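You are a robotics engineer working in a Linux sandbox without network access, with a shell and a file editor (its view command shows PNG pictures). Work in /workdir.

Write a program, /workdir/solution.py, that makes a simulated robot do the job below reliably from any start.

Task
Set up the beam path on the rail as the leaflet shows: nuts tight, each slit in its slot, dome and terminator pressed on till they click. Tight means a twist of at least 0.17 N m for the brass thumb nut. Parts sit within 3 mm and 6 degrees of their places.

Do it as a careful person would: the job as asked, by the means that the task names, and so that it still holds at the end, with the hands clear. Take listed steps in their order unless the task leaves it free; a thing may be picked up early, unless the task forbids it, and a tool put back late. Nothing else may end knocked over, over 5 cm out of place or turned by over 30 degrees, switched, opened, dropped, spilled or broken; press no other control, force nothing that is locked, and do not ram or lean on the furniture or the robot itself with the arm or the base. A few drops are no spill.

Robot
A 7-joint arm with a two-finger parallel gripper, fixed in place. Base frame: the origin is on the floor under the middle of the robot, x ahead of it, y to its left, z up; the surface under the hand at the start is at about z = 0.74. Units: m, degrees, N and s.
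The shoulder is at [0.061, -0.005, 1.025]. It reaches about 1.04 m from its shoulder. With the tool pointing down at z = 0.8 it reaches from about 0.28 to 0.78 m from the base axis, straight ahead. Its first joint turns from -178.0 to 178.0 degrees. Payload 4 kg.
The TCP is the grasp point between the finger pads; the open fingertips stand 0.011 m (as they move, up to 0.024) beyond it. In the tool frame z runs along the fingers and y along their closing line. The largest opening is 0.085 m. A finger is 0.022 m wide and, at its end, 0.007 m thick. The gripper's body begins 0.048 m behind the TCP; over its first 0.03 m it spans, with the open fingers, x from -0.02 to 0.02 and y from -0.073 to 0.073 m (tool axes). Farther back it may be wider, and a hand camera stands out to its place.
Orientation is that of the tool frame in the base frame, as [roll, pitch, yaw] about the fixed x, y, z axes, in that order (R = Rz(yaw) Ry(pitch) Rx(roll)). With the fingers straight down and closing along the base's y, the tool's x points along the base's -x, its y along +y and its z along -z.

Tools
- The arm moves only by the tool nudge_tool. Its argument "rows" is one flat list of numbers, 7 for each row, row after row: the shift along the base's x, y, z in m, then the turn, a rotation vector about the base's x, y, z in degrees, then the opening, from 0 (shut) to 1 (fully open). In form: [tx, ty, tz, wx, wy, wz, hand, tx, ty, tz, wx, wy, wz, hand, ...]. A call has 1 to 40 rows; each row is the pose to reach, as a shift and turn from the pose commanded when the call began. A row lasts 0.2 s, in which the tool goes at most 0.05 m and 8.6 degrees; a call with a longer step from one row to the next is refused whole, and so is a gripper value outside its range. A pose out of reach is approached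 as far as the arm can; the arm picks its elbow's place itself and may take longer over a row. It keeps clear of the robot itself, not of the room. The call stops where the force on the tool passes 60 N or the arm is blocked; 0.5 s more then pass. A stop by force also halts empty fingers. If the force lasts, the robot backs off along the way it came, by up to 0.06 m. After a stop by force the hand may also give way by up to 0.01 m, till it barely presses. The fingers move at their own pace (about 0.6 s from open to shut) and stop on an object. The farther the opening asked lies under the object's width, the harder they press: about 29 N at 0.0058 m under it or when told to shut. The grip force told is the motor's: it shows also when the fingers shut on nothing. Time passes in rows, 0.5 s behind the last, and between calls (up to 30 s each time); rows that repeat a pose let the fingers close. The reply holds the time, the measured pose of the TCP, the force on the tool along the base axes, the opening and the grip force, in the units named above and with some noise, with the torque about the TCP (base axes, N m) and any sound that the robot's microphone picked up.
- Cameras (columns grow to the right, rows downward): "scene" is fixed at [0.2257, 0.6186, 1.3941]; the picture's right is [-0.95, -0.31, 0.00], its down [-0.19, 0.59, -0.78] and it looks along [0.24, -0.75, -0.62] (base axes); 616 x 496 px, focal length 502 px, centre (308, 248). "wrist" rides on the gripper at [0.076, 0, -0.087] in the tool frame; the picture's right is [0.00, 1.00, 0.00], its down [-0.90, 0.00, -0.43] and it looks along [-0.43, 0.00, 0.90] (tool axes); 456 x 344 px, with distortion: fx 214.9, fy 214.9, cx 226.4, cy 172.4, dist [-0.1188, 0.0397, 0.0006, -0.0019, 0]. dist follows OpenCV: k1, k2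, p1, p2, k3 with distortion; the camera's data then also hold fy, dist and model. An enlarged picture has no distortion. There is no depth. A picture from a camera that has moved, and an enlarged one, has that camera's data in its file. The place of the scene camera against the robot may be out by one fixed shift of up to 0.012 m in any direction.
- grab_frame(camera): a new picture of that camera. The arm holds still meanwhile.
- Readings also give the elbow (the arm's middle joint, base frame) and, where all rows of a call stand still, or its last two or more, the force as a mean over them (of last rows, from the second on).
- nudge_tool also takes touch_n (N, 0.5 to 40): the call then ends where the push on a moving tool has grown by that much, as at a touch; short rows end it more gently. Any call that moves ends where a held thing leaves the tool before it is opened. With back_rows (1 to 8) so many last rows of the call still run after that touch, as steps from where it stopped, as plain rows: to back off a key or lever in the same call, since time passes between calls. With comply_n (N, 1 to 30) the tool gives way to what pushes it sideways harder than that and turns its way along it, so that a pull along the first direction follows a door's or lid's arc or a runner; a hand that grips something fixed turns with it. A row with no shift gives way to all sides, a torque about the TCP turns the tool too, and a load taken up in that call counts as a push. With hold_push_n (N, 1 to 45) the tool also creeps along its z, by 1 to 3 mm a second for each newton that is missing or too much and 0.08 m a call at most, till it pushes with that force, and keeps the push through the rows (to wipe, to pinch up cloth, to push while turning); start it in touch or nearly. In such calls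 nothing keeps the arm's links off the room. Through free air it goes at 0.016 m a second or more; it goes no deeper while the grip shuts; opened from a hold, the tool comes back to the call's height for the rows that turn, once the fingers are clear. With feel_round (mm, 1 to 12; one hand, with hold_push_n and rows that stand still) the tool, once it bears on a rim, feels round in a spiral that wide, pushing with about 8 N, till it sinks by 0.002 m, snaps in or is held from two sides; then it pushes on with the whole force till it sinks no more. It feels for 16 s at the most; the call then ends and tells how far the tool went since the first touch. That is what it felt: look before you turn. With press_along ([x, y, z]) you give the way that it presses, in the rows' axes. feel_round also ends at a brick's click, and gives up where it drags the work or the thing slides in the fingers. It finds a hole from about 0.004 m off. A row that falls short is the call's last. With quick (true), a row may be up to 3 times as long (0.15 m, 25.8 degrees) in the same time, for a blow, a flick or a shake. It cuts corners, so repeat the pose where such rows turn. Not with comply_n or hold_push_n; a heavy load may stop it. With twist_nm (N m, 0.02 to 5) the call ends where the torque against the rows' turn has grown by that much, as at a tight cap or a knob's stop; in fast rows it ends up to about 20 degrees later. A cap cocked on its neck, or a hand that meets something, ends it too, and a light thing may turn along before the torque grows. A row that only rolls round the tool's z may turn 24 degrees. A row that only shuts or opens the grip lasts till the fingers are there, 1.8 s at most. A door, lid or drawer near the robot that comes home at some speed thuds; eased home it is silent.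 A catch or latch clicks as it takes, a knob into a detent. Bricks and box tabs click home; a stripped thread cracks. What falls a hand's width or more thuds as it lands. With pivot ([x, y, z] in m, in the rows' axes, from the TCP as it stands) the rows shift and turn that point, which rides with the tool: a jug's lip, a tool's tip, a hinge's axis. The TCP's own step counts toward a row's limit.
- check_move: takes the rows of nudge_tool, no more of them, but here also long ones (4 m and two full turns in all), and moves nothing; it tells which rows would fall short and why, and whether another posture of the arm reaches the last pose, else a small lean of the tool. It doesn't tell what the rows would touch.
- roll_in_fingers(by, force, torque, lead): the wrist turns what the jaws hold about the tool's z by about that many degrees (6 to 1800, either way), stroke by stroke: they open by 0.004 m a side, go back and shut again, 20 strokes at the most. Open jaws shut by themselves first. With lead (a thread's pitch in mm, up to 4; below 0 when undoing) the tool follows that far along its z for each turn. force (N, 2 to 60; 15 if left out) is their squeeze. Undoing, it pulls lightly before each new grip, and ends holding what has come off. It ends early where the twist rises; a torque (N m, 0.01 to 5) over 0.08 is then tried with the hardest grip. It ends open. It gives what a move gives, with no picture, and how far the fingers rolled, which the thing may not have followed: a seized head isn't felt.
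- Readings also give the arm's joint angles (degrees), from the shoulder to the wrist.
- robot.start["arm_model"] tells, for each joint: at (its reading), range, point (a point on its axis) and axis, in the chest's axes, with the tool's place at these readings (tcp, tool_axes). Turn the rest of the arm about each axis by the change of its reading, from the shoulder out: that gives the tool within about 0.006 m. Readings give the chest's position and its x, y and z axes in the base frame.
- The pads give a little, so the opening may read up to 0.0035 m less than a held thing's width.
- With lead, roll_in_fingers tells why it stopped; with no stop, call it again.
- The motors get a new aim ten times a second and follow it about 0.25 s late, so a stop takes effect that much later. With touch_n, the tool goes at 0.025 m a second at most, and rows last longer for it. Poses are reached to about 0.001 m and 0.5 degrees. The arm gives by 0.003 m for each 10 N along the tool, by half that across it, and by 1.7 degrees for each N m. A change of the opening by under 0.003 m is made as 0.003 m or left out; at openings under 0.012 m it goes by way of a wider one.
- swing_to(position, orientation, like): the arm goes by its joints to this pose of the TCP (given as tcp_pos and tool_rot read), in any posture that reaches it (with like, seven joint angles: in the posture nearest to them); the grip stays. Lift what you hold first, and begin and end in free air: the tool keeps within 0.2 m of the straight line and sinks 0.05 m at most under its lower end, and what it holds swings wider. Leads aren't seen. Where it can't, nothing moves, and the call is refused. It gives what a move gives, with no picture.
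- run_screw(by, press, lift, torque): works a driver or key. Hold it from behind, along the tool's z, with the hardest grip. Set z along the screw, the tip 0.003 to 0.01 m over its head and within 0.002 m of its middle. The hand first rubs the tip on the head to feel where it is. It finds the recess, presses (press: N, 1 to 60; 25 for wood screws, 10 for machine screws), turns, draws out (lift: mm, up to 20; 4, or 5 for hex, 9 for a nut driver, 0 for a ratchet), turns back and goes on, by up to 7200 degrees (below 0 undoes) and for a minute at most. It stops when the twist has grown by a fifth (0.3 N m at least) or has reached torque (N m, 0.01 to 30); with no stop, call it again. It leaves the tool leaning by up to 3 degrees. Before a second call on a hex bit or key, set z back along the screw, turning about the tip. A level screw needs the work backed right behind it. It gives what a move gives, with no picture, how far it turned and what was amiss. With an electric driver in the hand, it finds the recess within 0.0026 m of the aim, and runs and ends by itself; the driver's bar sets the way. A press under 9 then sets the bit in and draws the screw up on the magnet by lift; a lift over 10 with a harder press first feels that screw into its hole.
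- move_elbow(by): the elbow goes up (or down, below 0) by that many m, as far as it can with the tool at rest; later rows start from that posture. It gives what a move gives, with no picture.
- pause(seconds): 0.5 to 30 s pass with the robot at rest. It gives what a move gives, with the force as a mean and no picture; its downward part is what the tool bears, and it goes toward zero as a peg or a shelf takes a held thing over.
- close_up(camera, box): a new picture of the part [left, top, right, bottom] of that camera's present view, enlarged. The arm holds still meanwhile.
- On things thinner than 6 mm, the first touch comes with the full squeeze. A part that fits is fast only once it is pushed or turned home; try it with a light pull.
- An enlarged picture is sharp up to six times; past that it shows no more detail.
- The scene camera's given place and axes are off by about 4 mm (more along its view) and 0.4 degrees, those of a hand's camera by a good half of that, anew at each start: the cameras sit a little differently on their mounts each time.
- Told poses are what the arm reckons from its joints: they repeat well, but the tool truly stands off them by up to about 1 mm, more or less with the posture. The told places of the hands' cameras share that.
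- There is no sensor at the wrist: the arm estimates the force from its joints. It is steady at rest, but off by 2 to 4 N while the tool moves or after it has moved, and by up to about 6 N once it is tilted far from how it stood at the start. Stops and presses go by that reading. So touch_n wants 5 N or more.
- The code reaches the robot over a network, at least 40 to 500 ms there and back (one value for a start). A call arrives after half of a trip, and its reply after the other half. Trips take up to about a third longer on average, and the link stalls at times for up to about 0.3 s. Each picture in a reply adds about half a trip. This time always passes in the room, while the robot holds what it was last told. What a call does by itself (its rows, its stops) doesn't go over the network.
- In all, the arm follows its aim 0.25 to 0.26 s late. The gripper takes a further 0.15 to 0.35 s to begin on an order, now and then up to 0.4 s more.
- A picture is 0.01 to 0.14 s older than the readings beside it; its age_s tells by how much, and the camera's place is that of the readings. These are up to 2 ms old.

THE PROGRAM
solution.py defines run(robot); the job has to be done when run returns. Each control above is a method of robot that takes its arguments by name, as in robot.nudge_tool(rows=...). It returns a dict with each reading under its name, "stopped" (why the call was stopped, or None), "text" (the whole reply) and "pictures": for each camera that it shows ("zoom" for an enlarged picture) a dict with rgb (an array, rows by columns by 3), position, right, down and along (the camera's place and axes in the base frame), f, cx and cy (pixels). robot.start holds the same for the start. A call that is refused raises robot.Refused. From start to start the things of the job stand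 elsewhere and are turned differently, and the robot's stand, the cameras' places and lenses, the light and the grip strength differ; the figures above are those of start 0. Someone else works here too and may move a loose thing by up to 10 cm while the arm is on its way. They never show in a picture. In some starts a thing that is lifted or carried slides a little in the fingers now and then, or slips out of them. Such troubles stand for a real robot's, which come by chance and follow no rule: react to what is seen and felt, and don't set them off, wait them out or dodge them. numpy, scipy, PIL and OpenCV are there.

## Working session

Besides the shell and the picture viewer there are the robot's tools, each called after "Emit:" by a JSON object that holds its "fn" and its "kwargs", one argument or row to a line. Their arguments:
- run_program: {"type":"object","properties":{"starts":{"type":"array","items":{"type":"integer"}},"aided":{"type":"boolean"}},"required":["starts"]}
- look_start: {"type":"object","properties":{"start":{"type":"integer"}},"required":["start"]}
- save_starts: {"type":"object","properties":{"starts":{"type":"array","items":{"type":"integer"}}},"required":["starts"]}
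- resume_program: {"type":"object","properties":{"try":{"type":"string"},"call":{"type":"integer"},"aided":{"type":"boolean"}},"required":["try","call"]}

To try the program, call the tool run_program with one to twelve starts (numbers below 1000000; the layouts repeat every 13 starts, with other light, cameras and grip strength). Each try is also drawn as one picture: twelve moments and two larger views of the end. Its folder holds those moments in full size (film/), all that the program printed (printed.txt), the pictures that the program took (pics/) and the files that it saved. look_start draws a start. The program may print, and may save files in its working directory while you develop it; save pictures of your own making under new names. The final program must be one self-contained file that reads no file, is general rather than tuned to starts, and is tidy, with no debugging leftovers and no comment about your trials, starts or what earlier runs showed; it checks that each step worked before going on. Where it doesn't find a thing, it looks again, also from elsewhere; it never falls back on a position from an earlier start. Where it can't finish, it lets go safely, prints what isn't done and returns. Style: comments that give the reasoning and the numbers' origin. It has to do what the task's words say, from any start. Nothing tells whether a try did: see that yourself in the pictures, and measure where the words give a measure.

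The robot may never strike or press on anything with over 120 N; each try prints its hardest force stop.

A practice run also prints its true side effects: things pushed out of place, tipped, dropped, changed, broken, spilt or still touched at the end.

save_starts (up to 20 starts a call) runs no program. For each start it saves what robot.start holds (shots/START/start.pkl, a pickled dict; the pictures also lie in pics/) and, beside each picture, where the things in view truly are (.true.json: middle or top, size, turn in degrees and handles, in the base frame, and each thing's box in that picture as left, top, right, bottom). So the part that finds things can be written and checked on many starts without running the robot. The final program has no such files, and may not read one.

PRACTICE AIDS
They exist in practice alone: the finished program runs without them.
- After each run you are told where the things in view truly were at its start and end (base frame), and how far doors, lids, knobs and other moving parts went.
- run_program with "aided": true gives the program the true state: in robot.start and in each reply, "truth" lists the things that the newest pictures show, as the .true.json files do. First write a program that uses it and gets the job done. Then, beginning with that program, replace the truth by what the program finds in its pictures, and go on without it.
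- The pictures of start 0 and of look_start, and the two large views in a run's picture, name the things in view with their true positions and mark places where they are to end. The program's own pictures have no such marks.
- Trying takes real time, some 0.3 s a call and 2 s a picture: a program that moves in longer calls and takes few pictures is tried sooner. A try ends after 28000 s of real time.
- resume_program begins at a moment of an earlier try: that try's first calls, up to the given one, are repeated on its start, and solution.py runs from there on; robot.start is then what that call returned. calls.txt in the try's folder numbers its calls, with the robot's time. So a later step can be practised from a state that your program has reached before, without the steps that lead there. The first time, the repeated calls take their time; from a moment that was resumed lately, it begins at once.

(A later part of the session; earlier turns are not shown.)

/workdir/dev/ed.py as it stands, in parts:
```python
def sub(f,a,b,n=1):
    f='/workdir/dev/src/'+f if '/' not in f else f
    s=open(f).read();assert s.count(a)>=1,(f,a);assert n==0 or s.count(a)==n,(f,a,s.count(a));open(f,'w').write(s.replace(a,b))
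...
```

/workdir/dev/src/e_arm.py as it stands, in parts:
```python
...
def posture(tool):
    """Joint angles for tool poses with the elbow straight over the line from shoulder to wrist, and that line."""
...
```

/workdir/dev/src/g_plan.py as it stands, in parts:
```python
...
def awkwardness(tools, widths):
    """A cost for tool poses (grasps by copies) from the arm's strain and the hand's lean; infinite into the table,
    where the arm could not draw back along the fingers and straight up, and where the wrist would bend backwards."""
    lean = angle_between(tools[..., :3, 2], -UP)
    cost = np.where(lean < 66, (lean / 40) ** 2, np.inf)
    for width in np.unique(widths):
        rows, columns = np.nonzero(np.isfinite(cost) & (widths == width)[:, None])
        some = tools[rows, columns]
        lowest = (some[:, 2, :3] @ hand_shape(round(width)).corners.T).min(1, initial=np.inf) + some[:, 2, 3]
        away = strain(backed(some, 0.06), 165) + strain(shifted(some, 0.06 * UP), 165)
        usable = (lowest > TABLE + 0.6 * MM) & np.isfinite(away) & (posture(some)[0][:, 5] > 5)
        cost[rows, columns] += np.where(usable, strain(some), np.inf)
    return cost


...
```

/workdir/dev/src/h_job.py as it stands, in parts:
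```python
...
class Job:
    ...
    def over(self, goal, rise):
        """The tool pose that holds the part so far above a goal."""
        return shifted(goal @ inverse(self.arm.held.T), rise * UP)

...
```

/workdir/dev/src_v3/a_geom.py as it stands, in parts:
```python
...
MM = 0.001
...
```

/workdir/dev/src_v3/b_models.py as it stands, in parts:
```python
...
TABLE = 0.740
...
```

```bash
cd /workdir && cat dev/src/e_arm.py && cat dev/src/f_world.py | head -150
```

```text
# ------------------------------------------------------------------ the arm

# Lengths from robot.start["arm_model"]; the joints' ranges are j4 <= 145, |j6| <= 117, |j7| <= 175.
SHOULDER, UPPER_ARM, FOREARM, WRIST_TO_TCP = np.array([0.06, 0.0, 1.025]), 0.4208, 0.3143, 0.3095
DOWN = np.diag([-1.0, 1.0, -1.0])
WIDE_OPEN = 85.0


class Trouble(Exception):
    """A step went wrong in a way that a fresh look and another try may mend."""


class Stuck(Exception):
    """The job can't be carried on."""


class Slipped(Trouble):
    def __init__(self, load):
        super().__init__(f"the {load.name} part slipped out of the fingers")
        self.load = load


def posture(tool):
    """Joint angles for tool poses with the elbow straight over the line from shoulder to wrist, and that line."""
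    x, z = tool[..., :3, 0], tool[..., :3, 2]
    wrist = tool[..., :3, 3] - WRIST_TO_TCP * z - SHOULDER
    span = np.linalg.norm(wrist, axis=-1)

    def corner(a, b, opposite):
        return np.arccos(np.clip((a * a + b * b - opposite * opposite) / (2 * a * b), -1, 1))

    def dot(a, b):
        return np.sum(a * b, -1)

    j2 = np.arccos(wrist[..., 2] / span) - corner(UPPER_ARM, span, FOREARM)
    j4 = np.pi - corner(UPPER_ARM, FOREARM, span)
    out = unit(wrist * [1, 1, 0])
    side = np.cross(UP, out)
    forearm = out * np.sin(j2 + j4)[..., None] + UP * np.cos(j2 + j4)[..., None]
    under = dot(z, np.cross(side, forearm))
    bend = np.where(under < 0, -1.0, 1.0)
    x_at_zero = np.cross(z, unit(np.cross(forearm, z))) * bend[..., None]
    joints = [np.arctan2(out[..., 1], out[..., 0]), j2, 0 * j2, j4, np.arctan2(-bend * dot(z, side), bend * under),
              bend * np.arccos(np.clip(dot(forearm, z), -1, 1)), np.arctan2(dot(np.cross(x, x_at_zero), z), dot(x, x_at_zero))]
    return np.degrees(np.stack(joints, -1)), wrist


def wrist_roll(joints):
    """The last joint's angle; where the wrist is nearly straight, joint 5 turns about the same axis."""
    return wrapped(joints[..., 6] + joints[..., 4] * np.clip((40 - np.abs(joints[..., 5])) / 20, 0, 1))


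def strain(tool, most_roll=150):
    """A cost for tool poses: 0 where the arm is at ease, rising near its limits, infinite past them."""
    joints, wrist = posture(tool)
    span, out, bend = np.linalg.norm(wrist, axis=-1), np.hypot(wrist[..., 0], wrist[..., 1]), joints[..., 5]
    cost = np.clip((28 - bend) / 20, 0, 1.25) ** 2         # with the wrist straight, small moves swing the whole arm
    for value, easy, limit in ((span, 0.69, 0.727), (span, 0.31, 0.262), (out, 0.23, 0.16), (np.abs(bend), 100, 114),
                               (np.abs(wrist_roll(joints)), 90, most_roll)):
        excess = np.maximum((value - easy) / (limit - easy), 0)
        cost = cost + np.where(excess > 1, np.inf, 2 * excess ** 2)
    return cost


def leaning(lean, yaw):
    """The tool's axes: pointing down, turned by yaw (degrees), then leaned by a rotation vector (radians)."""
    return Rotation.from_rotvec(lean).as_matrix() @ turn(UP, yaw) @ DOWN


def leg(start, goal, step, degrees, long_way=False, eased=True):
    """Tool poses along a straight line, at most a step (m) and some degrees apart. Lean and yaw change
    evenly, so that the hand never tips farther than at the ends; long_way takes the yaw the other way round."""
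    leans = [rotation_between(-UP, T[:3, 2]) for T in (start, goal)]
    yaws = [heading((lean.T @ T[:3, :3] @ DOWN)[:, 0]) for lean, T in zip(leans, (start, goal))]
    leans = Rotation.from_matrix(leans).as_rotvec()
    spin = wrapped(yaws[1] - yaws[0])
    spin -= math.copysign(360, spin) * long_way
    way, tip = goal[:3, 3] - start[:3, 3], leans[1] - leans[0]
    count = max(np.linalg.norm(way) / step, (abs(spin) + np.degrees(np.linalg.norm(tip))) / degrees)
    s = np.linspace(0, 1, math.ceil(count * (1.5 if eased else 1) + 1e-6) + 1)[1:]
    return [pose(start[:3, 3] + k * way, leaning(leans[0] + k * tip, yaws[0] + k * spin))
            for k in (s * s * (3 - 2 * s) if eased else s)]


class Arm:
    """The robot's controls, in terms of tool poses and openings in mm."""

    def __init__(self, robot):
        self.robot, self.asked = robot, WIDE_OPEN
        self.held, self.grip = None, 0.0            # the thing in the fingers, posed in the tool frame, and its width
        self.heard = ""                             # the sounds since this was last cleared
        self.headroom = 0.085                       # things may have been moved unseen, and the tallest is 78 mm
        self._read(robot.start)
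        self.aim = self.tool                        # the pose last asked for, from which rows count

    def _read(self, reply):
        self.tool = pose(reply["tcp_pos"], Rotation.from_euler("xyz", reply["tool_rot"], degrees=True).as_matrix())
        self.opening, self.joints = reply["grip_width"] / MM, np.array(reply["joint angles"])
        self.elbow, self.force, self.stopped = np.array(reply["elbow"]), np.array(reply["force"]), reply.get("stopped")
        self.heard += str(reply.get("heard", ""))
        self.text = reply.get("text", "")  # dev

    def call(self, name, **arguments):
        try:
            reply = getattr(self.robot, name)(**arguments)
        except self.robot.Refused as refusal:
            raise Trouble(f"{name} was refused: {refusal}") from None
        if "tcp_pos" in reply:
            self._read(reply)
        if self.held and self.opening < self.grip - 4:
            load, self.held, self.aim = self.load, None, self.tool
            raise Slipped(load)
        return reply

    @property
    def hand(self):
        return hand_at(self.tool, self.opening)

    @property
    def load(self):
        """What the fingers hold, posed in the base frame."""
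        return self.held.at(self.tool @ self.held.T)

    def follow(self, poses, openings=None, **options):
        """A row for each pose. Tells whether a stop ended the move early."""
        steps = list(zip(poses, openings or itertools.repeat(self.asked)))
        while steps:
            rows, start = [], self.aim
            while steps and len(rows) < 40 and not (rows and np.linalg.norm(rows[-1][3:6]) > 155):
                end, self.asked = steps.pop(0)
                rows.append(np.r_[(end - start)[:3, 3], Rotation.from_matrix(end[:3, :3] @ start[:3, :3].T).as_rotvec(degrees=True),
                                  self.asked / WIDE_OPEN])
            self.call("nudge_tool", rows=np.round(rows, 5).ravel().tolist(), **options)
            if self.stopped or "hold_push_n" in options:
                self.aim = self.tool
                return bool(self.stopped)
            # Each move misses its aim anew by some 0.35 mm, so only a large or a lasting miss is worth heeding,
            # and only while no load bends the arm.
            share = 0 if np.abs(self.force).max() > 7 else 0.2 if apart(end, self.tool)[0] < 2 * MM else 1
            self.aim = end @ from_twist(share * to_twist(inverse(end) @ self.tool))
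        return False

    def move(self, *legs):
        """Go through free air along lists of poses, with a halt at each corner that the lag would cut."""
        poses = [T for poses in legs for T in poses + poses[-1:]]
        if self.follow(poses[:-1]):
            self.headroom = min(self.headroom + 0.04, 0.2)
            raise Trouble(f"the arm was stopped on its way: {self.stopped}")
        distance, degrees = apart(self.tool, poses[-1])
        if distance > 0.008 or degrees > 3:
            raise Trouble("the arm fell short of its aim")

    def line(self, goal, step=0.025):
        self.move(leg(self.aim, goal, step, 6))

    def withdraw(self, way):
        """Leave a contact. Under load the arm stands off its aim, so this move makes no claim to arrive."""
        self.follow(leg(self.aim, shifted(self.aim, way), 0.015, 6))

    def feel(self, goal, newtons=8, step=1.5 * MM):
        """Creep towards a pose; tells whether a touch came first. The stop acts 0.25 s late and the arm
        gives 0.3 to 0.6 mm a newton, so rows of 1.5 mm add up to 6 N to the touch."""
        return self.follow(leg(self.aim, goal, step, 2, eased=False), touch_n=newtons)

    def feel_round(self):
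        """From a touch on a rim, spiral till the held part finds its hole."""
        self.follow([self.aim] * 3, hold_push_n=10, feel_round=4, press_along=[0, 0, -1])

    def fingers(self, opening):
        self.asked = float(np.clip(opening, 0, WIDE_OPEN))
        self.follow([self.aim])

    def swing(self, goal):
        self.call("swing_to", position=goal[:3, 3].tolist(), like=posture(goal)[0].tolist(),
                  orientation=Rotation.from_matrix(goal[:3, :3]).as_euler("xyz", degrees=True).tolist())
        self.aim = self.tool
        if self.stopped:
            raise Trouble(f"the arm was stopped in a swing: {self.stopped}")

    def raise_elbow(self):
        """Rows let the elbow wander aside, while strain() reckons with it on top."""
        sag = SHOULDER[2] + UPPER_ARM * math.cos(math.radians(posture(self.tool)[0][1])) - self.elbow[2]
        if sag > 0.015:
            self.call("move_elbow", by=sag + 0.02)
            log("  elbow", sag, self.joints)  # dev

    def travel(self, goal, room, opening=None):
        """Go up, across and down to a pose."""
        opening = self.asked if opening is None else opening
        for margin in (0.015, 0.007, 0.003):
            legs = route(self.aim, goal, max(self.opening, 0 if self.held else opening), self.held, room, self.headroom, margin)
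            if legs:
                break
        else:
            raise Trouble("no free way leads to the next pose")
        legs = [leg(start, end, 0.03 if self.held else 0.04, 7.5, long_way) for start, end, long_way in legs]
        if opening != self.asked and len(legs) > 1:         # the fingers change only once they are clear
            self.move(legs.pop(0))
        self.asked = opening
        self.move(*legs)
        self.raise_elbow()


def route(start, goal, opening, held, room, headroom, margin):
    """Legs (start, end, long_way) of a short free way between two tool poses, or None.

    The way is sought over stops above both ends, and stops drawn in to where the arm is at ease. Legs count as
    free till the best way uses them, so that only a few have to be checked.
    """

    def bodies(tool):
        return [hand_at(tool, opening)] + ([held.at(tool @ held.T)] if held else [])

    def gap(tool):
        return min(room.gap(body, margin) for body in bodies(tool))

    def lowest(tool):
        return min(apply(body.T, body.shape.corners)[:, 2].min() for body in bodies(tool))

    @functools.cache
    def free(a, b):
        """Which way round the hand can turn on a leg, or None. Only straight up from an end may it pass closer than the margin."""
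        least = min(gap(stops[a]), gap(stops[b]), margin + 1.5 * MM) - 1.5 * MM if across[a, b] < 0.004 and spin[a, b] < 2 else margin
        for long_way in (False, True):
            poses = np.array([stops[a]] + leg(stops[a], stops[b], 0.02, 10, long_way, eased=False))
            reached = np.isfinite(strain(poses, 168))
            if (reached[reached.argmax() * (a == 0):].all() and np.abs(np.diff(wrist_roll(posture(poses)[0]))).max() < 150
                    and all(gap(T) >= least for T in poses[1:])):
                return long_way
        return None

    stops, floor = [], TABLE + headroom * (np.linalg.norm((goal - start)[:2, 3]) > 0.06)
    for end in (start, goal):
        stops += [shifted(end, rise * UP) for rise in (0.02, 0.04, 0.06, 0.09, 0.12, 0.16, 0.21, 0.27, max(floor - lowest(end), 0.01))]
        stops += [shifted(end, rise * UP - inward * unit(end[:3, 3] * [1, 1, 0])) for rise in (0.07, 0.13) for inward in (0.05, -0.05)]
    for place in (start[:3, 3], goal[:3, 3], (start + goal)[:3, 3] / 2):
        out = unit(place * [1, 1, 0])
        stops += [pose(out * radius + (floor + rise) * UP, leaning((0, 0, 0), heading(out) + 180 + yaw))
                  for radius in (0.42, 0.6) for rise in (0.07, 0.15, 0.25) for yaw in (-60, 60)]
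    stops = np.array([start, goal] + [T for T in stops if np.isfinite(strain(T, 168)) and gap(T) >= margin])
    way = stops[:, None, :3, 3] - stops[:, :3, 3]
    across, low = np.hypot(way[..., 0], way[..., 1]), np.maximum(floor - np.array([lowest(T) for T in stops]), 0)
    spin = np.degrees(np.arccos(np.clip((np.einsum("aij,bij->ab", stops[:, :3, :3], stops[:, :3, :3]) - 1) / 2, -1, 1)))
    # In seconds; going across under the headroom costs far more than rising to it.
    cost = 0.8 + np.maximum(np.linalg.norm(way, axis=-1) / 0.13, spin / 25) + 3000 * across * np.maximum(low, low[:, None])
    for _ in range(150):
        total, before = dijkstra(cost, indices=0, return_predecessors=True)
        if np.isinf(total[1]):
            break
        path = [1]
        while path[0]:
            path.insert(0, before[path[0]])
        blocked = next((pair for pair in zip(path, path[1:]) if free(*pair) is None), None)
        if blocked is None:
            return [(stops[a], stops[b], free(a, b)) for a, b in zip(path, path[1:])]
        cost[blocked] = np.inf
    return None


class Room:
    """The table and the things on it, for clearance checks."""

    def __init__(self, things):
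        self.things = list(things)
        self.points = [apply(thing.T, thing.shape.probes) for thing in self.things]
        self.centres = np.array([thing.centre for thing in self.things]).reshape(-1, 3)
        self.radii = np.array([thing.shape.radius for thing in self.things])

    def gap(self, body, most):
        """The least distance (m) between a body and the room, if that is under most."""
        probes = apply(body.T, body.shape.probes)
        low, high = probes.min(0), probes.max(0)
        most = min(most, low[2] - TABLE)
        away = np.linalg.norm(self.centres - np.clip(self.centres, low, high), axis=1) - self.radii
        near = np.flatnonzero(away < max(most, 0))
        if len(near):
            most = body.shape.gap(body.local(np.vstack([self.points[k] for k in near])), most)
        for k in near[self.radii[near] > 0.04]:     # a corner can get between the samples of a wide face
            most = self.things[k].shape.gap(self.things[k].local(probes), most)
        return most

# ------------------------------------------------------------------ the wrist camera

class Eyes:
    """Takes pictures with the wrist camera, and finds places to take them from."""

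    def __init__(self, arm):
        self.arm, self.mount = arm, Mount(2.3 * MM, 0.25)
        self.lens = arm.robot.start["pictures"]["wrist"]
        self.in_tool = inverse(arm.tool) @ camera_pose(self.lens)
        self.size = np.array(self.lens["rgb"].shape[1::-1])
        self.station, self.shift = arm.tool, np.zeros(3)

    def _view(self, picture):
        if max(apart(self.station, self.arm.tool)) > 0.5 or apart(self.station, self.arm.tool)[0] > 0.002:
            self.station, self.shift = self.arm.tool, np.zeros(3)
        return View(picture, self.mount, [hand_at(self.arm.tool, self.arm.opening, True)], self.shift)

    def wide(self):
        return self._view(self.arm.call("grab_frame", camera="wrist")["pictures"]["wrist"])

    def close(self, point, width, across=0.0, down=0.0):
        """An enlarged picture that is some metres wide at a point, shifted by across and down (m) from it."""
        q = apply(inverse(self.arm.tool @ self.in_tool @ self.mount.error), point) + [across, down, 0]
        xy = q[:2] / max(q[2], 0.05)
        middle = xy / (1 + 0.11 * min(xy @ xy, 1)) * self.lens["f"] + [self.lens["cx"], self.lens["cy"]]    # barrel lens
        half = self.size / 2 * np.clip(width / np.linalg.norm(q) * self.lens["f"] / self.size[0], 1 / 6, 0.95)
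        middle = np.clip(middle, half, self.size - half)
        box = np.r_[middle - half, middle + half].round(1).tolist()
        return self._view(self.arm.call("close_up", camera="wrist", box=box)["pictures"]["zoom"])

    def stations(self, point, distance, count, room, blinds):
        """Tool poses from which the camera sees a point steeply, clear of the fingers, and from different sides."""
        aim = self.in_tool[:3, :3] @ unit(np.array([0, -0.2, 1]))
        leans = [np.zeros(3)] + [turn(UP, a) @ [np.radians(t), 0, 0] for t in (14, 28) for a in range(0, 360, 45)]
        R = np.array([leaning(lean, yaw) for lean in leans for yaw in range(0, 360, 20)])
        tools = np.array([pose(point - r @ (self.in_tool[:3, 3] + distance * aim), r) for r in R])
        rays = R @ aim
        cost = strain(tools) + ((angle_between(rays, -UP) - 28) / 8) ** 2 + (angle_between(R[:, :, 2], -UP) / 30) ** 2
        chosen, crowding = [], angle_between(R[:, :, 0], self.arm.tool[:3, 0]) / 120
        while len(chosen) < count and np.isfinite(cost.min()):
            k = np.argmin(cost + crowding)
            cost[k] = np.inf
            if (room.gap(hand_at(tools[k], WIDE_OPEN), 0.03) >= 0.03
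                    and not hidden_by(blinds, point[None] + 0.015 * UP, apply(tools[k], self.in_tool[:3, 3]))[0]):
                crowding = crowding * bool(chosen) + (np.maximum(48 - angle_between(rays, rays[k]), 0) / 10) ** 2
                chosen.append(tools[k])
        return sorted(chosen, key=lambda tool: abs(wrist_roll(posture(tool)[0]) - self.arm.joints[6]))


def table_colour(views):
    """The colour of the commonest pale, even surface at the bench's height within the arm's reach."""
    ground = np.array([turn(UP, a) @ [r, 0, TABLE] for r in np.arange(0.35, 0.8, 0.02) for a in range(0, 360, 2)])
    colours = []
    for view in views:
        pixels = view.project(ground)
        pixels = pixels[view.inside(pixels, 30) & ~hidden_by(view.hand, ground, view.eye)]
        change = np.hypot(*(np.abs(sample(g, pixels)).mean(1) for g in view.gradient))
        colours.append(sample(cv2.blur(view.rgb, (3, 3)), pixels)[change < 2.5])
    colours = np.vstack(colours).astype(float)
    colour = np.median(colours[colours.sum(1) > 0.72 * np.percentile(colours.sum(1), 95)], 0)     # the floor is about half as bright
    for _ in range(3):
        colour = np.median(colours[np.abs(colours / colour - 1).max(1) < 0.12], 0)
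    return colour


# ------------------------------------------------------------------ what lies where

# In the order in which they are looked for: what is found first can't be mistaken for what follows.
LARGE = {"teal": 1, "silver": 1, "detector": 1, "stage": 1, "screen": 1}
SMALL = {"red": 1, "blue": 1, "green": 1, "purple": 1, "orange": 2, "powder": 1, "dome": 1, "yellow": 1, "nut": 4,
         "terminator": 1, "white": 1}
# Likeness: a right pose scores over 0.43 from close by; a right part in a wrong pose, 0.2 to 0.4.
SURE, POSSIBLE = 0.43, 0.22


class Bench:
    """What is known of the things on the bench, and the ways to look at them."""

    def __init__(self, arm):
        self.arm, self.eyes = arm, Eyes(arm)
        self.rail = self.tray = self.mat = self.bare_table = None
        self.furniture, self.loose, self.mounted, self.last_seen = [], [], [], {}
        self.failed_grasps, self.phantoms = [], []      # tool poses; parts that were seen but not felt

    def things(self, *but):
        return [t for t in [self.rail, self.tray, self.mat] + self.mounted + self.loose if t not in but]

    def room(self, *but):
        return Room(self.things(*but) + self.furniture)

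    def missing(self, kind):
        held = [self.arm.held] if self.arm.held else []
        return {**LARGE, **SMALL}[kind] - sum(t.name == kind for t in self.loose + self.mounted + held)

    def forget(self, thing):
        self.last_seen[thing.name] = thing
        for group in (self.loose, self.mounted):
            if thing in group:
                group.remove(thing)

    def last_poses(self, kind):
        return [self.last_seen[kind].T] if kind in self.last_seen else []

    def overview(self):
        """Sweep the camera high over the bench and find the large things; if one is missed, sweep back between the first stops."""
        arm, views = self.arm, []
        arm.line(shifted(arm.tool, max(1.15 - arm.tool[2, 3], 0) * UP))
        for widest in (90, 105):
            here = heading(arm.tool[:3, 3] - SHOULDER)
            azimuths = np.arange(widest, -widest - 1, -30) * math.copysign(1, here)
            # A swing has to stay near the straight line, so the way to the sweep's nearer end may take two.
            for azimuth in np.r_[[(here + azimuths[0]) / 2] * int(abs(here - azimuths[0]) > 45), azimuths]:
                # Leaning out by 36 degrees, the picture runs from the robot's foot to the leaflet's top.
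                arm.swing(flat_pose(*SHOULDER[:2], 0, azimuth) @ pose((0.44, 0, 1.22), leaning((0, -np.radians(36), 0), 180)))
                views += [self.eyes.wide()] if azimuth in azimuths else []
            self.eyes.mount.table_colour = table_colour(views)
            maps, found = Maps(views, (-0.6, -1.05), (1.1, 1.05), 6 * MM), []
            for kind in ("rail", "tray", "mat", "leaflet"):
                found.append(find_upright(kind, maps, views, [TABLE + RAIL_HEIGHT * MM * (kind == "rail")], found))
            log("overview", [(t.name, round(t.likeness, 2), t.T[:2, 3], round(heading(t.T[:3, 0]))) for t in found])  # dev
            if min(t.likeness for t in found) > POSSIBLE:
                self.rail, self.tray, self.mat, leaflet = found
                self.furniture = [Thing("easel", SHAPES["easel"], leaflet.T)]
                self.furniture += [Thing(kind, SHAPES[kind], self.tray.T) for kind in ("cart", "basket")]
                bare = ndimage.distance_transform_edt(ndimage.median_filter(maps.get("table", 0), 3) > 55) * maps.step
                self.bare_table = np.stack(np.broadcast_arrays(maps.xs, maps.ys[:, None], TABLE, bare), -1)[::3, ::3].reshape(-1, 4)
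                return views
        raise Trouble("the rail, the two trays and the leaflet were not all found")

    def survey(self):
        """Find everything, and how the camera truly sits on the hand."""
        views = self.overview()
        places = sorted([(self.tray.centre, 0.22), (self.mat.centre, 0.17)], key=lambda p: np.linalg.norm(p[0] - self.arm.tool[:3, 3]))
        scans = [self.scan(*place) for place in places]
        views += scans[0] + scans[1]
        # Known to lie flat on the bench, these three fix the camera's height as well.
        for reaches in ((5, 4, 3, 2), (1.4, 1, 0.7, 0.5)):
            fit([Tether(t, (8, 8, 0.05), (0.03, 0.03, 2)) for t in self.things()], views, reaches, mounts=[self.eyes.mount])
        log("mount", mm(self.eyes.mount.error[:3, 3]), np.degrees(to_twist(self.eyes.mount.error)[3:]))  # dev
        for (centre, half), scan in sorted(zip(places, scans), key=lambda pair: pair[0][1]):
            self.take_stock(scan, centre, half + 0.05, SMALL if half > 0.2 else LARGE)
        for thing in list(self.loose):
            if thing in self.loose and thing.likeness < SURE and thing.name in SMALL:
                self.inspect(thing)

    def scan(self, centre, half, points=()):
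        """Enlarged pictures of a square of the bench, or only of some points in it, from three sides."""
        def tiles(size):                    # 35 mm of overlap: every part shows whole, or nearly, in one
            count = math.ceil((2 * half - 0.035) / (size - 0.035))
```

```bash
cd /workdir && cat dev/src/f_world.py | tail -n +151; cat dev/dry.py; cat dev/build.py dev/full.py dev/quick.py
```

```text
            return (np.arange(count) - (count - 1) / 2) * min(size - 0.035, 2 * half / count)

        width, views, room = min(0.24, 3 * half), [], self.room()
        for tool in self.eyes.stations(centre, 0.36 if half > 0.08 else 0.26, 3, room, self.furniture + [self.rail]):
            try:
                self.arm.travel(tool, room, WIDE_OPEN)
            except Trouble:
                log("no way to a station")  # dev
                continue
            views += ([self.eyes.close(point, 0.2) for point in points]
                      or [self.eyes.close(centre, width, across, down) for across in tiles(width) for down in tiles(0.754 * width)])
        if len(by_station(views)) < 2:
            raise Trouble("a place on the bench can't be seen from two sides")
        return views

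    def confirm(self, thing, views, give=(1.5, 1.5, 0.4)):
        """Refit a thing that should still rest where it was, and tell whether it does."""
        trial, others = thing.at(thing.T), neighbours_of(thing, self.things())
        refit(Tether(trial, give if len(views) == 1 else 1.5, (1.5, 1.5, 3)), views, others)
        score = likeness(trial, views, others)
        log("confirm", thing.name, "was", thing.likeness, "now", score, "moved", mm(trial.centre - thing.centre), apart(trial.T, thing.T)[1])  # dev
        snap("confirm %s %.2f" % (thing.name, score), views[0], [trial], others)  # dev
        if score > 0.75 * min(thing.likeness, SURE):
            thing.T = trial.T
            return True
        return False

    def take_stock(self, views, centre, half, kinds):
        """Check the parts known to lie in a scanned square, and look in it for the missing ones."""
        def shown(thing):
            return [v for v in closest_views(views, thing.centre, thing.shape.radius) if v.shows(thing.centre, 0.01)]

        def candidates(kind):
            if kind in LARGE:
                return [find_large(kind, maps, views, self.things())]
            found, spare = [], 5 if kind in ("white", "terminator") else 2      # their colours are common ones
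            for spot in votes.peaks(MARK.get(kind, kind), self.things() + self.furniture[:1]):
                sure = [t for t in found if t.likeness > SURE + 0.05]
                if len(sure) == self.missing(kind) or len(found) - len(sure) > spare:
                    break
                if all(t.distance(spot[None])[0] > 0.006 for t in sure + self.loose if t.name == kind):
                    found.append(best_pose(kind, spot, views, self.things() + sure, self.last_poses(kind)))
            return found

        def accept(found, least):
            log("  candidates", [(t.name, round(t.likeness, 2)) for t in found]) if found else None  # dev
            for thing in sorted(found, key=lambda t: -t.likeness):
                thing.likeness = likeness(thing, closest_views(views, thing.centre, 0.03), self.things())
                rivals = self.loose + self.mounted + (self.phantoms if thing.likeness < SURE else [])
                if self.missing(thing.name) and thing.likeness > least and all(
                        np.linalg.norm(thing.centre - t.centre) > (0.011 if t.name == thing.name else 0.005) for t in rivals):
                    self.loose.append(thing)
                    new.append(thing)

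        for thing in list(self.loose):
            if len(shown(thing)) >= 2 and not self.confirm(thing, shown(thing)):
                self.forget(thing)
        low, high = np.r_[centre[:2] - half, TABLE + 0.003], np.r_[centre[:2] + half, TABLE + 0.11]
        maps, votes, new = Maps(views, low, high, 2.5 * MM), Votes(views, low, high), []
        # What is sure comes first. It then masks its own colours and excuses what it hides, and the rest compete.
        for kind in filter(self.missing, kinds):
            accept(candidates(kind), SURE + 0.05)
        accept([thing for kind in filter(self.missing, kinds) for thing in candidates(kind)], POSSIBLE)
        for thing in new:
            near, others = closest_views(views, thing.centre, 0.03) or views, neighbours_of(thing, self.things())
            fit([Tether(thing, 1, 3)], near, (0.7, 0.45), others)
            thing.likeness, corners = likeness(thing, near, others), apply(thing.T, thing.shape.corners)
            if sum(any(np.mean(v.inside(v.project(corners), 0) & v.clear[v.cells(v.project(corners))]) > 0.7 for v in group)
                   for group in by_station(views)) < 2:
                thing.likeness = min(thing.likeness, SURE - 0.05)       # what only one side shows may fit by chance
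            log("found", thing.name, thing.likeness, thing.centre, "tilt", round(angle_between(thing.T[:3, 2], UP)))  # dev
            snap("found %s %.2f" % (thing.name, thing.likeness), near[0], [thing], self.things())  # dev
        return new

    def inspect(self, thing, anew=True):
        """Look at a part from close by, and work out its pose anew: at once, or if it is not as thought."""
        centre = thing.centre
        views = self.scan(centre, thing.shape.radius + 0.012)
        if anew:
            self.forget(thing)
        self.take_stock(views, centre, thing.shape.radius + 0.03, [thing.name])

    def hunt(self, kind):
        """Look for a missing part: round where it was last seen, then ever farther off, then there once more."""
        start = self.last_seen.get(kind, self.mat if kind in LARGE else self.tray).centre
        spots = self.bare_table[(self.bare_table[:, 3] > 0.02) & (np.hypot(*self.bare_table[:, :2].T) < 0.85), :3]
        spots, places = np.vstack([start, self.rail.centre, self.tray.centre, self.mat.centre, spots]), []
        while len(spots):
            places.append((spots[np.linalg.norm(spots - start, axis=1).argmin()], 0.15))
            spots = spots[np.linalg.norm((spots - places[-1][0])[:, :2], axis=1) > 0.18]
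        places.insert(3, (start, 0.07))
        for centre, half in places + places[:1]:
            log("hunt", kind, centre)  # dev
            centre = np.r_[centre[:2], TABLE + 0.03]
            try:
                self.take_stock(self.scan(centre, half), centre, half + 0.04, {**LARGE, **SMALL})
            except Trouble:
                continue
            if any(t.name == kind for t in self.loose):
                return
        raise Stuck(f"the {kind} part is nowhere to be seen")

    def free_spots(self, near):
        """Bare places on the bench, well within reach and far from other things: the best first."""
        spots = self.bare_table[(self.bare_table[:, 3] > 0.045) & (np.abs(np.hypot(*self.bare_table[:, :2].T) - 0.53) < 0.17), :3]
        clear = np.min([t.distance(spots + 0.01 * UP) for t in self.room().things], 0)
        cost = np.maximum(0.1 - clear, 0) / 0.01 + np.linalg.norm(spots - near, axis=1) / 0.1 + np.abs(np.hypot(*spots[:, :2].T) - 0.53) / 0.05
        while len(spots):
            spot = spots[cost.argmin()]
            yield spot
            far = np.linalg.norm(spots - spot, axis=1) > 0.1
            spots, cost = spots[far], cost[far]

    def assembly(self):
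        """The rail and all that is mounted on it, as one thing."""
        return Thing("rail", Shape.joined([(t.shape, inverse(self.rail.T) @ t.T) for t in [self.rail] + self.mounted]), self.rail.T)

    def refit_rail(self, views, others=(), give=1.2):
        """Fit the assembly, and tell whether it was within some times the give (mm) of where it should be."""
        whole, others = self.assembly(), self.things(self.rail, *self.mounted) + list(others)
        # It lies flat on the bench; the room in height and tilt is for the arm's told pose, which errs with the posture.
        whole.T = flat_pose(*whole.T[:2, 3], TABLE + RAIL_HEIGHT * MM, heading(whole.T[:3, 0]))
        refit(Tether(whole, (give, give, 0.5), (0.12, 0.12, give / 3)), views, others, 900, give)
        support, _ = edge_support(whole, views, others, 0.5 * MM)
        log("rail support", support, "moved", mm(whole.centre - apply(self.rail.T, whole.shape.centre)), apart(whole.T, self.rail.T)[1])  # dev
        if support > 0.33:                  # a right fit has 0.5 to 0.95
            self.move_rail(whole.T)
        return support > 0.33

    def find_rail(self):
        """Find the rail again after it was shifted."""
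        centre, whole = self.rail.centre, self.assembly()
        views = self.scan(centre, 0.24)
        maps = Maps(views, centre[:2] - 0.2, centre[:2] + 0.2, 4 * MM)
        found = find_upright("rail", maps, views, [self.rail.T[2, 3]], self.loose, model=whole.shape)
        log("find rail", found.likeness, mm(found.centre - whole.centre))  # dev
        if found.likeness > POSSIBLE:
            self.move_rail(found.T)
        self.refit_rail(views)

    def move_rail(self, T):
        change = T @ inverse(self.rail.T)
        for thing in [self.rail] + self.mounted:
            thing.T = change @ thing.T
# dry run of the planning on a perfect robot
__name__='x';exec(open('/workdir/dev/t33.py').read())
import types
snap=keep=save_state=lambda *a:None
OUT=[];log=lambda *a:OUT.append(' '.join(('%.3g'%x if isinstance(x,float) else str(x)) for x in a))
def layout(L):
    ns=[m for m in BENCH if m[:3]=='L%02d'%L];_,V,W,fx=load_bench(ns[-1]);s=stock(ns[-1])
    if not W:
        for k,c,yaw,tilt in truth(L):
            if k in LARGE: s.append(Thing(k,SHAPES[k],flat_pose(*c,yaw)@pose(-SHAPES[k].centre)));s[-1].likeness=.6
        fx[3].T=fx[1].T@flat_pose(.28,.28,0,0)
    return fx,s
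class Fake:
    class Refused(Exception): pass
    def __init__(s,L): s.start=pickle.load(open(f'/workdir/shots/{L}/start.pkl','rb'))
def dry(L,verbose=False):
    job=Job(Fake(L));b=job.bench;arm=job.arm;fx,b.loose=layout(L);b.rail,b.tray,b.mat=fx[:3];b.furniture=fx[3:]
    g=np.array([apply(b.tray.T,(x,y,0)) for x in np.arange(-.16,.3,.018) for y in np.arange(-.25,1,.018)]);d=np.min([t.distance(g+.004*UP) for t in b.room().things],0)
    q=b.tray.local(g);b.bare_table=np.c_[g,np.minimum.reduce([d,q[:,0]+.16,.3-q[:,0],q[:,1]+.25,1-q[:,1]])]
    S=dict(rows=0,route=0.,low=1.,legs=0)
    def follow(poses,openings=None,**o):
        arm.tool=arm.aim=poses[-1];arm.opening=max(arm.asked,arm.grip if arm.held else 0);arm.joints=posture(arm.tool)[0];S['rows']+=len(poses);return False
    arm.follow=follow;arm.raise_elbow=lambda:None;job.eyes.close=lambda *a:None;b.confirm=lambda *a:True;b.refit_rail=lambda *a:True;job.fit_held=lambda:1.
    b.inspect=lambda *a,**k:OUT.append('INSPECT');job.look_at_seat=lambda seat,w:job.nearest_pose(seat,arm.load.T)
    g0=job.grasp
    def grasp(thing,plan):
        def fingers(o): arm.asked=o;arm.opening=max(o,plan.width)
        arm.fingers=fingers;g0(thing,plan)
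    job.grasp=grasp;job.press_held=lambda seat:True
    def screw(seat):
        nut=job.release();nut.T=job.nearest_pose(seat,nut.T);arm.fingers(32);arm.withdraw(.05*UP);return nut,True
    job.screw_down=screw
    global route
    def timed(*a):
        t=time.time();r=route0(*a);S['route']=max(S['route'],time.time()-t)
        if r is None: OUT.append('NOROUTE margin %g'%a[-1])
        else:
            S['legs']=max(S['legs'],len(r))
            for x,y,_ in r:
                if np.linalg.norm((x-y)[:2,3])>.06:
                    S['low']=min(S['low'],*[apply(t.T,t.shape.corners)[:,2].min()-TABLE for T in(x,y) for t in [hand_at(T,a[2])]+([a[3].at(T@a[3].T)] if a[3] else [])])
        return r
    route=timed;t0=time.time();OUT.clear()
    try:
        for seat in job.seats: job.fill(seat)
    except Stuck as e: OUT.append('STUCK '+str(e))
    takes=[o.split() for o in OUT if o.startswith('take')]
    print(L,'%.0fs'%(time.time()-t0),S,'takes',len(takes),[f'{t[1]}:{t[3]}/{t[9]}' for t in takes if float(t[3])>5 or sum(u[1]==t[1] for u in takes)>{**LARGE,**SMALL}[t[1]]],[o for o in OUT if o[:4] in('TROU','STUC','NORO','INSP')][:6],flush=True)
    if verbose: print("\n".join(OUT))
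    return job
route0=route
print0=print;print=lambda *a,**k:None if str(a[0]).startswith("Trying") else print0(*a,**k)
if sys.argv[0].endswith("dry.py"):
  for L in sys.argv[1].split(','): dry(int(L),len(sys.argv)>2)
# usage: build.py final | build.py dev [extra.py ...]   -> /workdir/solution.py
import sys,glob,re
src=[open(f).read().strip('\n') for f in sorted(glob.glob('/workdir/dev/src/*.py'))]
s='\n\n\n'.join(src)+'\n'
if sys.argv[1]=='final':
    s=''.join(l for l in s.splitlines(True) if not l.rstrip().endswith('# dev'))
else:
    s+='\n\n'+open('/workdir/dev/dev.py').read()+''.join('\n'+open(f).read() for f in sys.argv[2:])
compile(s,'solution.py','exec');open('/workdir/solution.py','w').write(s);print(len(s.splitlines()),'lines')
_run = run
def run(robot):
    try: _run(Recorder(robot))
    except Exception:
        import traceback; log('CRASH', traceback.format_exc()); raise
    log('END')
def _quick_screw(self, seat):
    arm = self.arm; start = arm.aim; nut = self.release()
    arm.follow([start @ flat_pose(0, 0, 0, 7)]); arm.fingers(32); arm.withdraw(0.05 * UP)
    seat.T = pose((0, STUD_Y * MM, (FOOT + 6.3) * MM))
    return nut, True
Job.screw_down = _quick_screw
```

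```bash
cd /workdir && export OMP_NUM_THREADS=1 OPENBLAS_NUM_THREADS=1 && cat dev/ed.py && python3 - <<'E'
exec(open('dev/ed.py').read())
sub('g_plan.py','''        usable = (lowest > TABLE + 0.6 * MM) & np.isfinite(away) & (posture(some)[0][:, 5] > 5)
''','''        joints = posture(some)[0]
        usable = (lowest > TABLE + 0.6 * MM) & np.isfinite(away) & ((joints[:, 5] > 5) | (np.abs(joints[:, 4]) < 45))
''')
sub('g_plan.py','''and where the wrist would bend backwards."""''','''and where the wrist would bend backwards
    and aside, which it can only get to by flipping over."""''')
E
(python3 dev/dry.py 0,2,4,6,8,10,12 > /tmp/dry0.txt 2>&1 &) ; python3 dev/dry.py 1,3,5,7,9,11 > /tmp/dry1.txt 2>&1; sleep 30; cat /tmp/dry0.txt /tmp/dry1.txt
```

```text
def sub(f,a,b,n=1):
    f='/workdir/dev/src/'+f if '/' not in f else f
    s=open(f).read();assert s.count(a)>=1,(f,a);assert n==0 or s.count(a)==n,(f,a,s.count(a));open(f,'w').write(s.replace(a,b))
def between(f,a,b,new):
    """replace from the start of a up to (not including) b"""
    f='/workdir/dev/src/'+f if '/' not in f else f
    s=open(f).read();i=s.index(a);j=s.index(b,i+1) if b else len(s);open(f,'w').write(s[:i]+new+s[j:])
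0 28s {'rows': 2398, 'route': 0.0808870792388916, 'low': np.float64(0.08499999999999996), 'legs': 3} takes 21 ['red:10.2/15', 'red:8.25/45'] []
2 5s {'rows': 2359, 'route': 0.0839848518371582, 'low': np.float64(0.08499999999999996), 'legs': 3} takes 20 ['terminator:5.76/45'] []
4 8s {'rows': 2873, 'route': 0.08195805549621582, 'low': np.float64(0.08499999999999985), 'legs': 3} takes 24 ['nut:2.29/1', 'nut:6.03/54', 'nut:6.43/11', 'nut:2.33/0', 'nut:7.09/16', 'nut:2.29/0', 'orange:1.09/1', 'green:10.2/15', 'green:7.1/45', 'orange:7.22/11', 'orange:1.26/0', 'terminator:6.46/44'] []
6 7s {'rows': 2815, 'route': 0.10815262794494629, 'low': np.float64(0.08499999999999996), 'legs': 3} takes 24 ['nut:2.29/1', 'nut:2.29/2', 'nut:2.35/1', 'nut:10.6/45', 'nut:2.29/0', 'dome:3.71/0', 'purple:15/15', 'purple:10.7/41', 'dome:2.06/0', 'terminator:10.9/15', 'terminator:6.69/45'] []
8 8s {'rows': 2747, 'route': 0.07199287414550781, 'low': np.float64(0.08499999999999996), 'legs': 3} takes 22 ['nut:5.32/53', 'blue:5.21/29', 'green:15.3/35', 'green:7.43/41', 'orange:7.56/31', 'terminator:10.8/1', 'terminator:6.61/45'] []
10 9s {'rows': 2834, 'route': 0.622821569442749, 'low': np.float64(0.08499999999999996), 'legs': 3} takes 23 ['nut:2.29/1', 'nut:2.89/1', 'nut:3.72/1', 'nut:7.07/13', 'nut:4.82/45', 'orange:1.09/1', 'green:9.71/5', 'green:8.32/41', 'orange:8.15/4', 'orange:6.88/45', 'terminator:9.38/60'] ['NOROUTE margin 0.015']
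12 6s {'rows': 2529, 'route': 0.08396410942077637, 'low': np.float64(0.08499999999999996), 'legs': 3} takes 22 ['nut:6.52/57', 'orange:1.09/0', 'red:10.1/5', 'red:10/26', 'purple:15.8/14', 'purple:9.05/41', 'orange:13.3/46', 'orange:7.34/15', 'orange:7.34/15', 'orange:7.34/15', 'orange:7.34/15'] ['STUCK the orange part on the teal could not be mounted']
1 27s {'rows': 2719, 'route': 0.10445880889892578, 'low': np.float64(0.08484617612024992), 'legs': 4} takes 23 ['nut:2.29/2', 'nut:2.3/3', 'nut:2.73/14', 'nut:7.12/12', 'nut:2.29/0', 'orange:1.6/16', 'green:16.5/16', 'green:7.48/41', 'orange:7.07/1', 'orange:7.56/45', 'terminator:11.5/60'] []
3 6s {'rows': 2667, 'route': 0.10099554061889648, 'low': np.float64(0.08499999999999985), 'legs': 3} takes 23 ['nut:2.29/1', 'nut:2.34/2', 'nut:5.32/17', 'nut:2.29/0', 'nut:7.25/20', 'nut:2.29/0', 'white:9.44/6', 'white:10.6/41', 'terminator:5.75/44'] []
5 5s {'rows': 2486, 'route': 0.05765843391418457, 'low': np.float64(0.08499999999999996), 'legs': 3} takes 22 ['nut:2.29/2', 'nut:2.36/2', 'nut:2.63/10', 'nut:5.91/7', 'nut:2.3/0', 'terminator:13.6/33', 'terminator:7.04/30'] []
7 6s {'rows': 2562, 'route': 0.0848548412322998, 'low': np.float64(0.08499999999999996), 'legs': 3} takes 21 ['yellow:9.67/4', 'yellow:7.66/41', 'orange:7.1/45', 'terminator:7.92/33'] []
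9 4s {'rows': 2009, 'route': 0.10930156707763672, 'low': np.float64(0.08499999999999996), 'legs': 3} takes 18 ['nut:2.29/2', 'nut:2.69/14', 'nut:7.31/18', 'nut:4.84/45', 'nut:7.08/9', 'nut:4.84/45', 'blue:33.7/22', 'blue:33.5/0', 'blue:33.3/15', 'blue:33.3/15', 'blue:33.3/15'] ['STUCK the blue part on the silver could not be mounted']
11 5s {'rows': 2342, 'route': 0.08323979377746582, 'low': np.float64(0.08499999999999996), 'legs': 3} takes 20 ['terminator:8.89/32'] []
```

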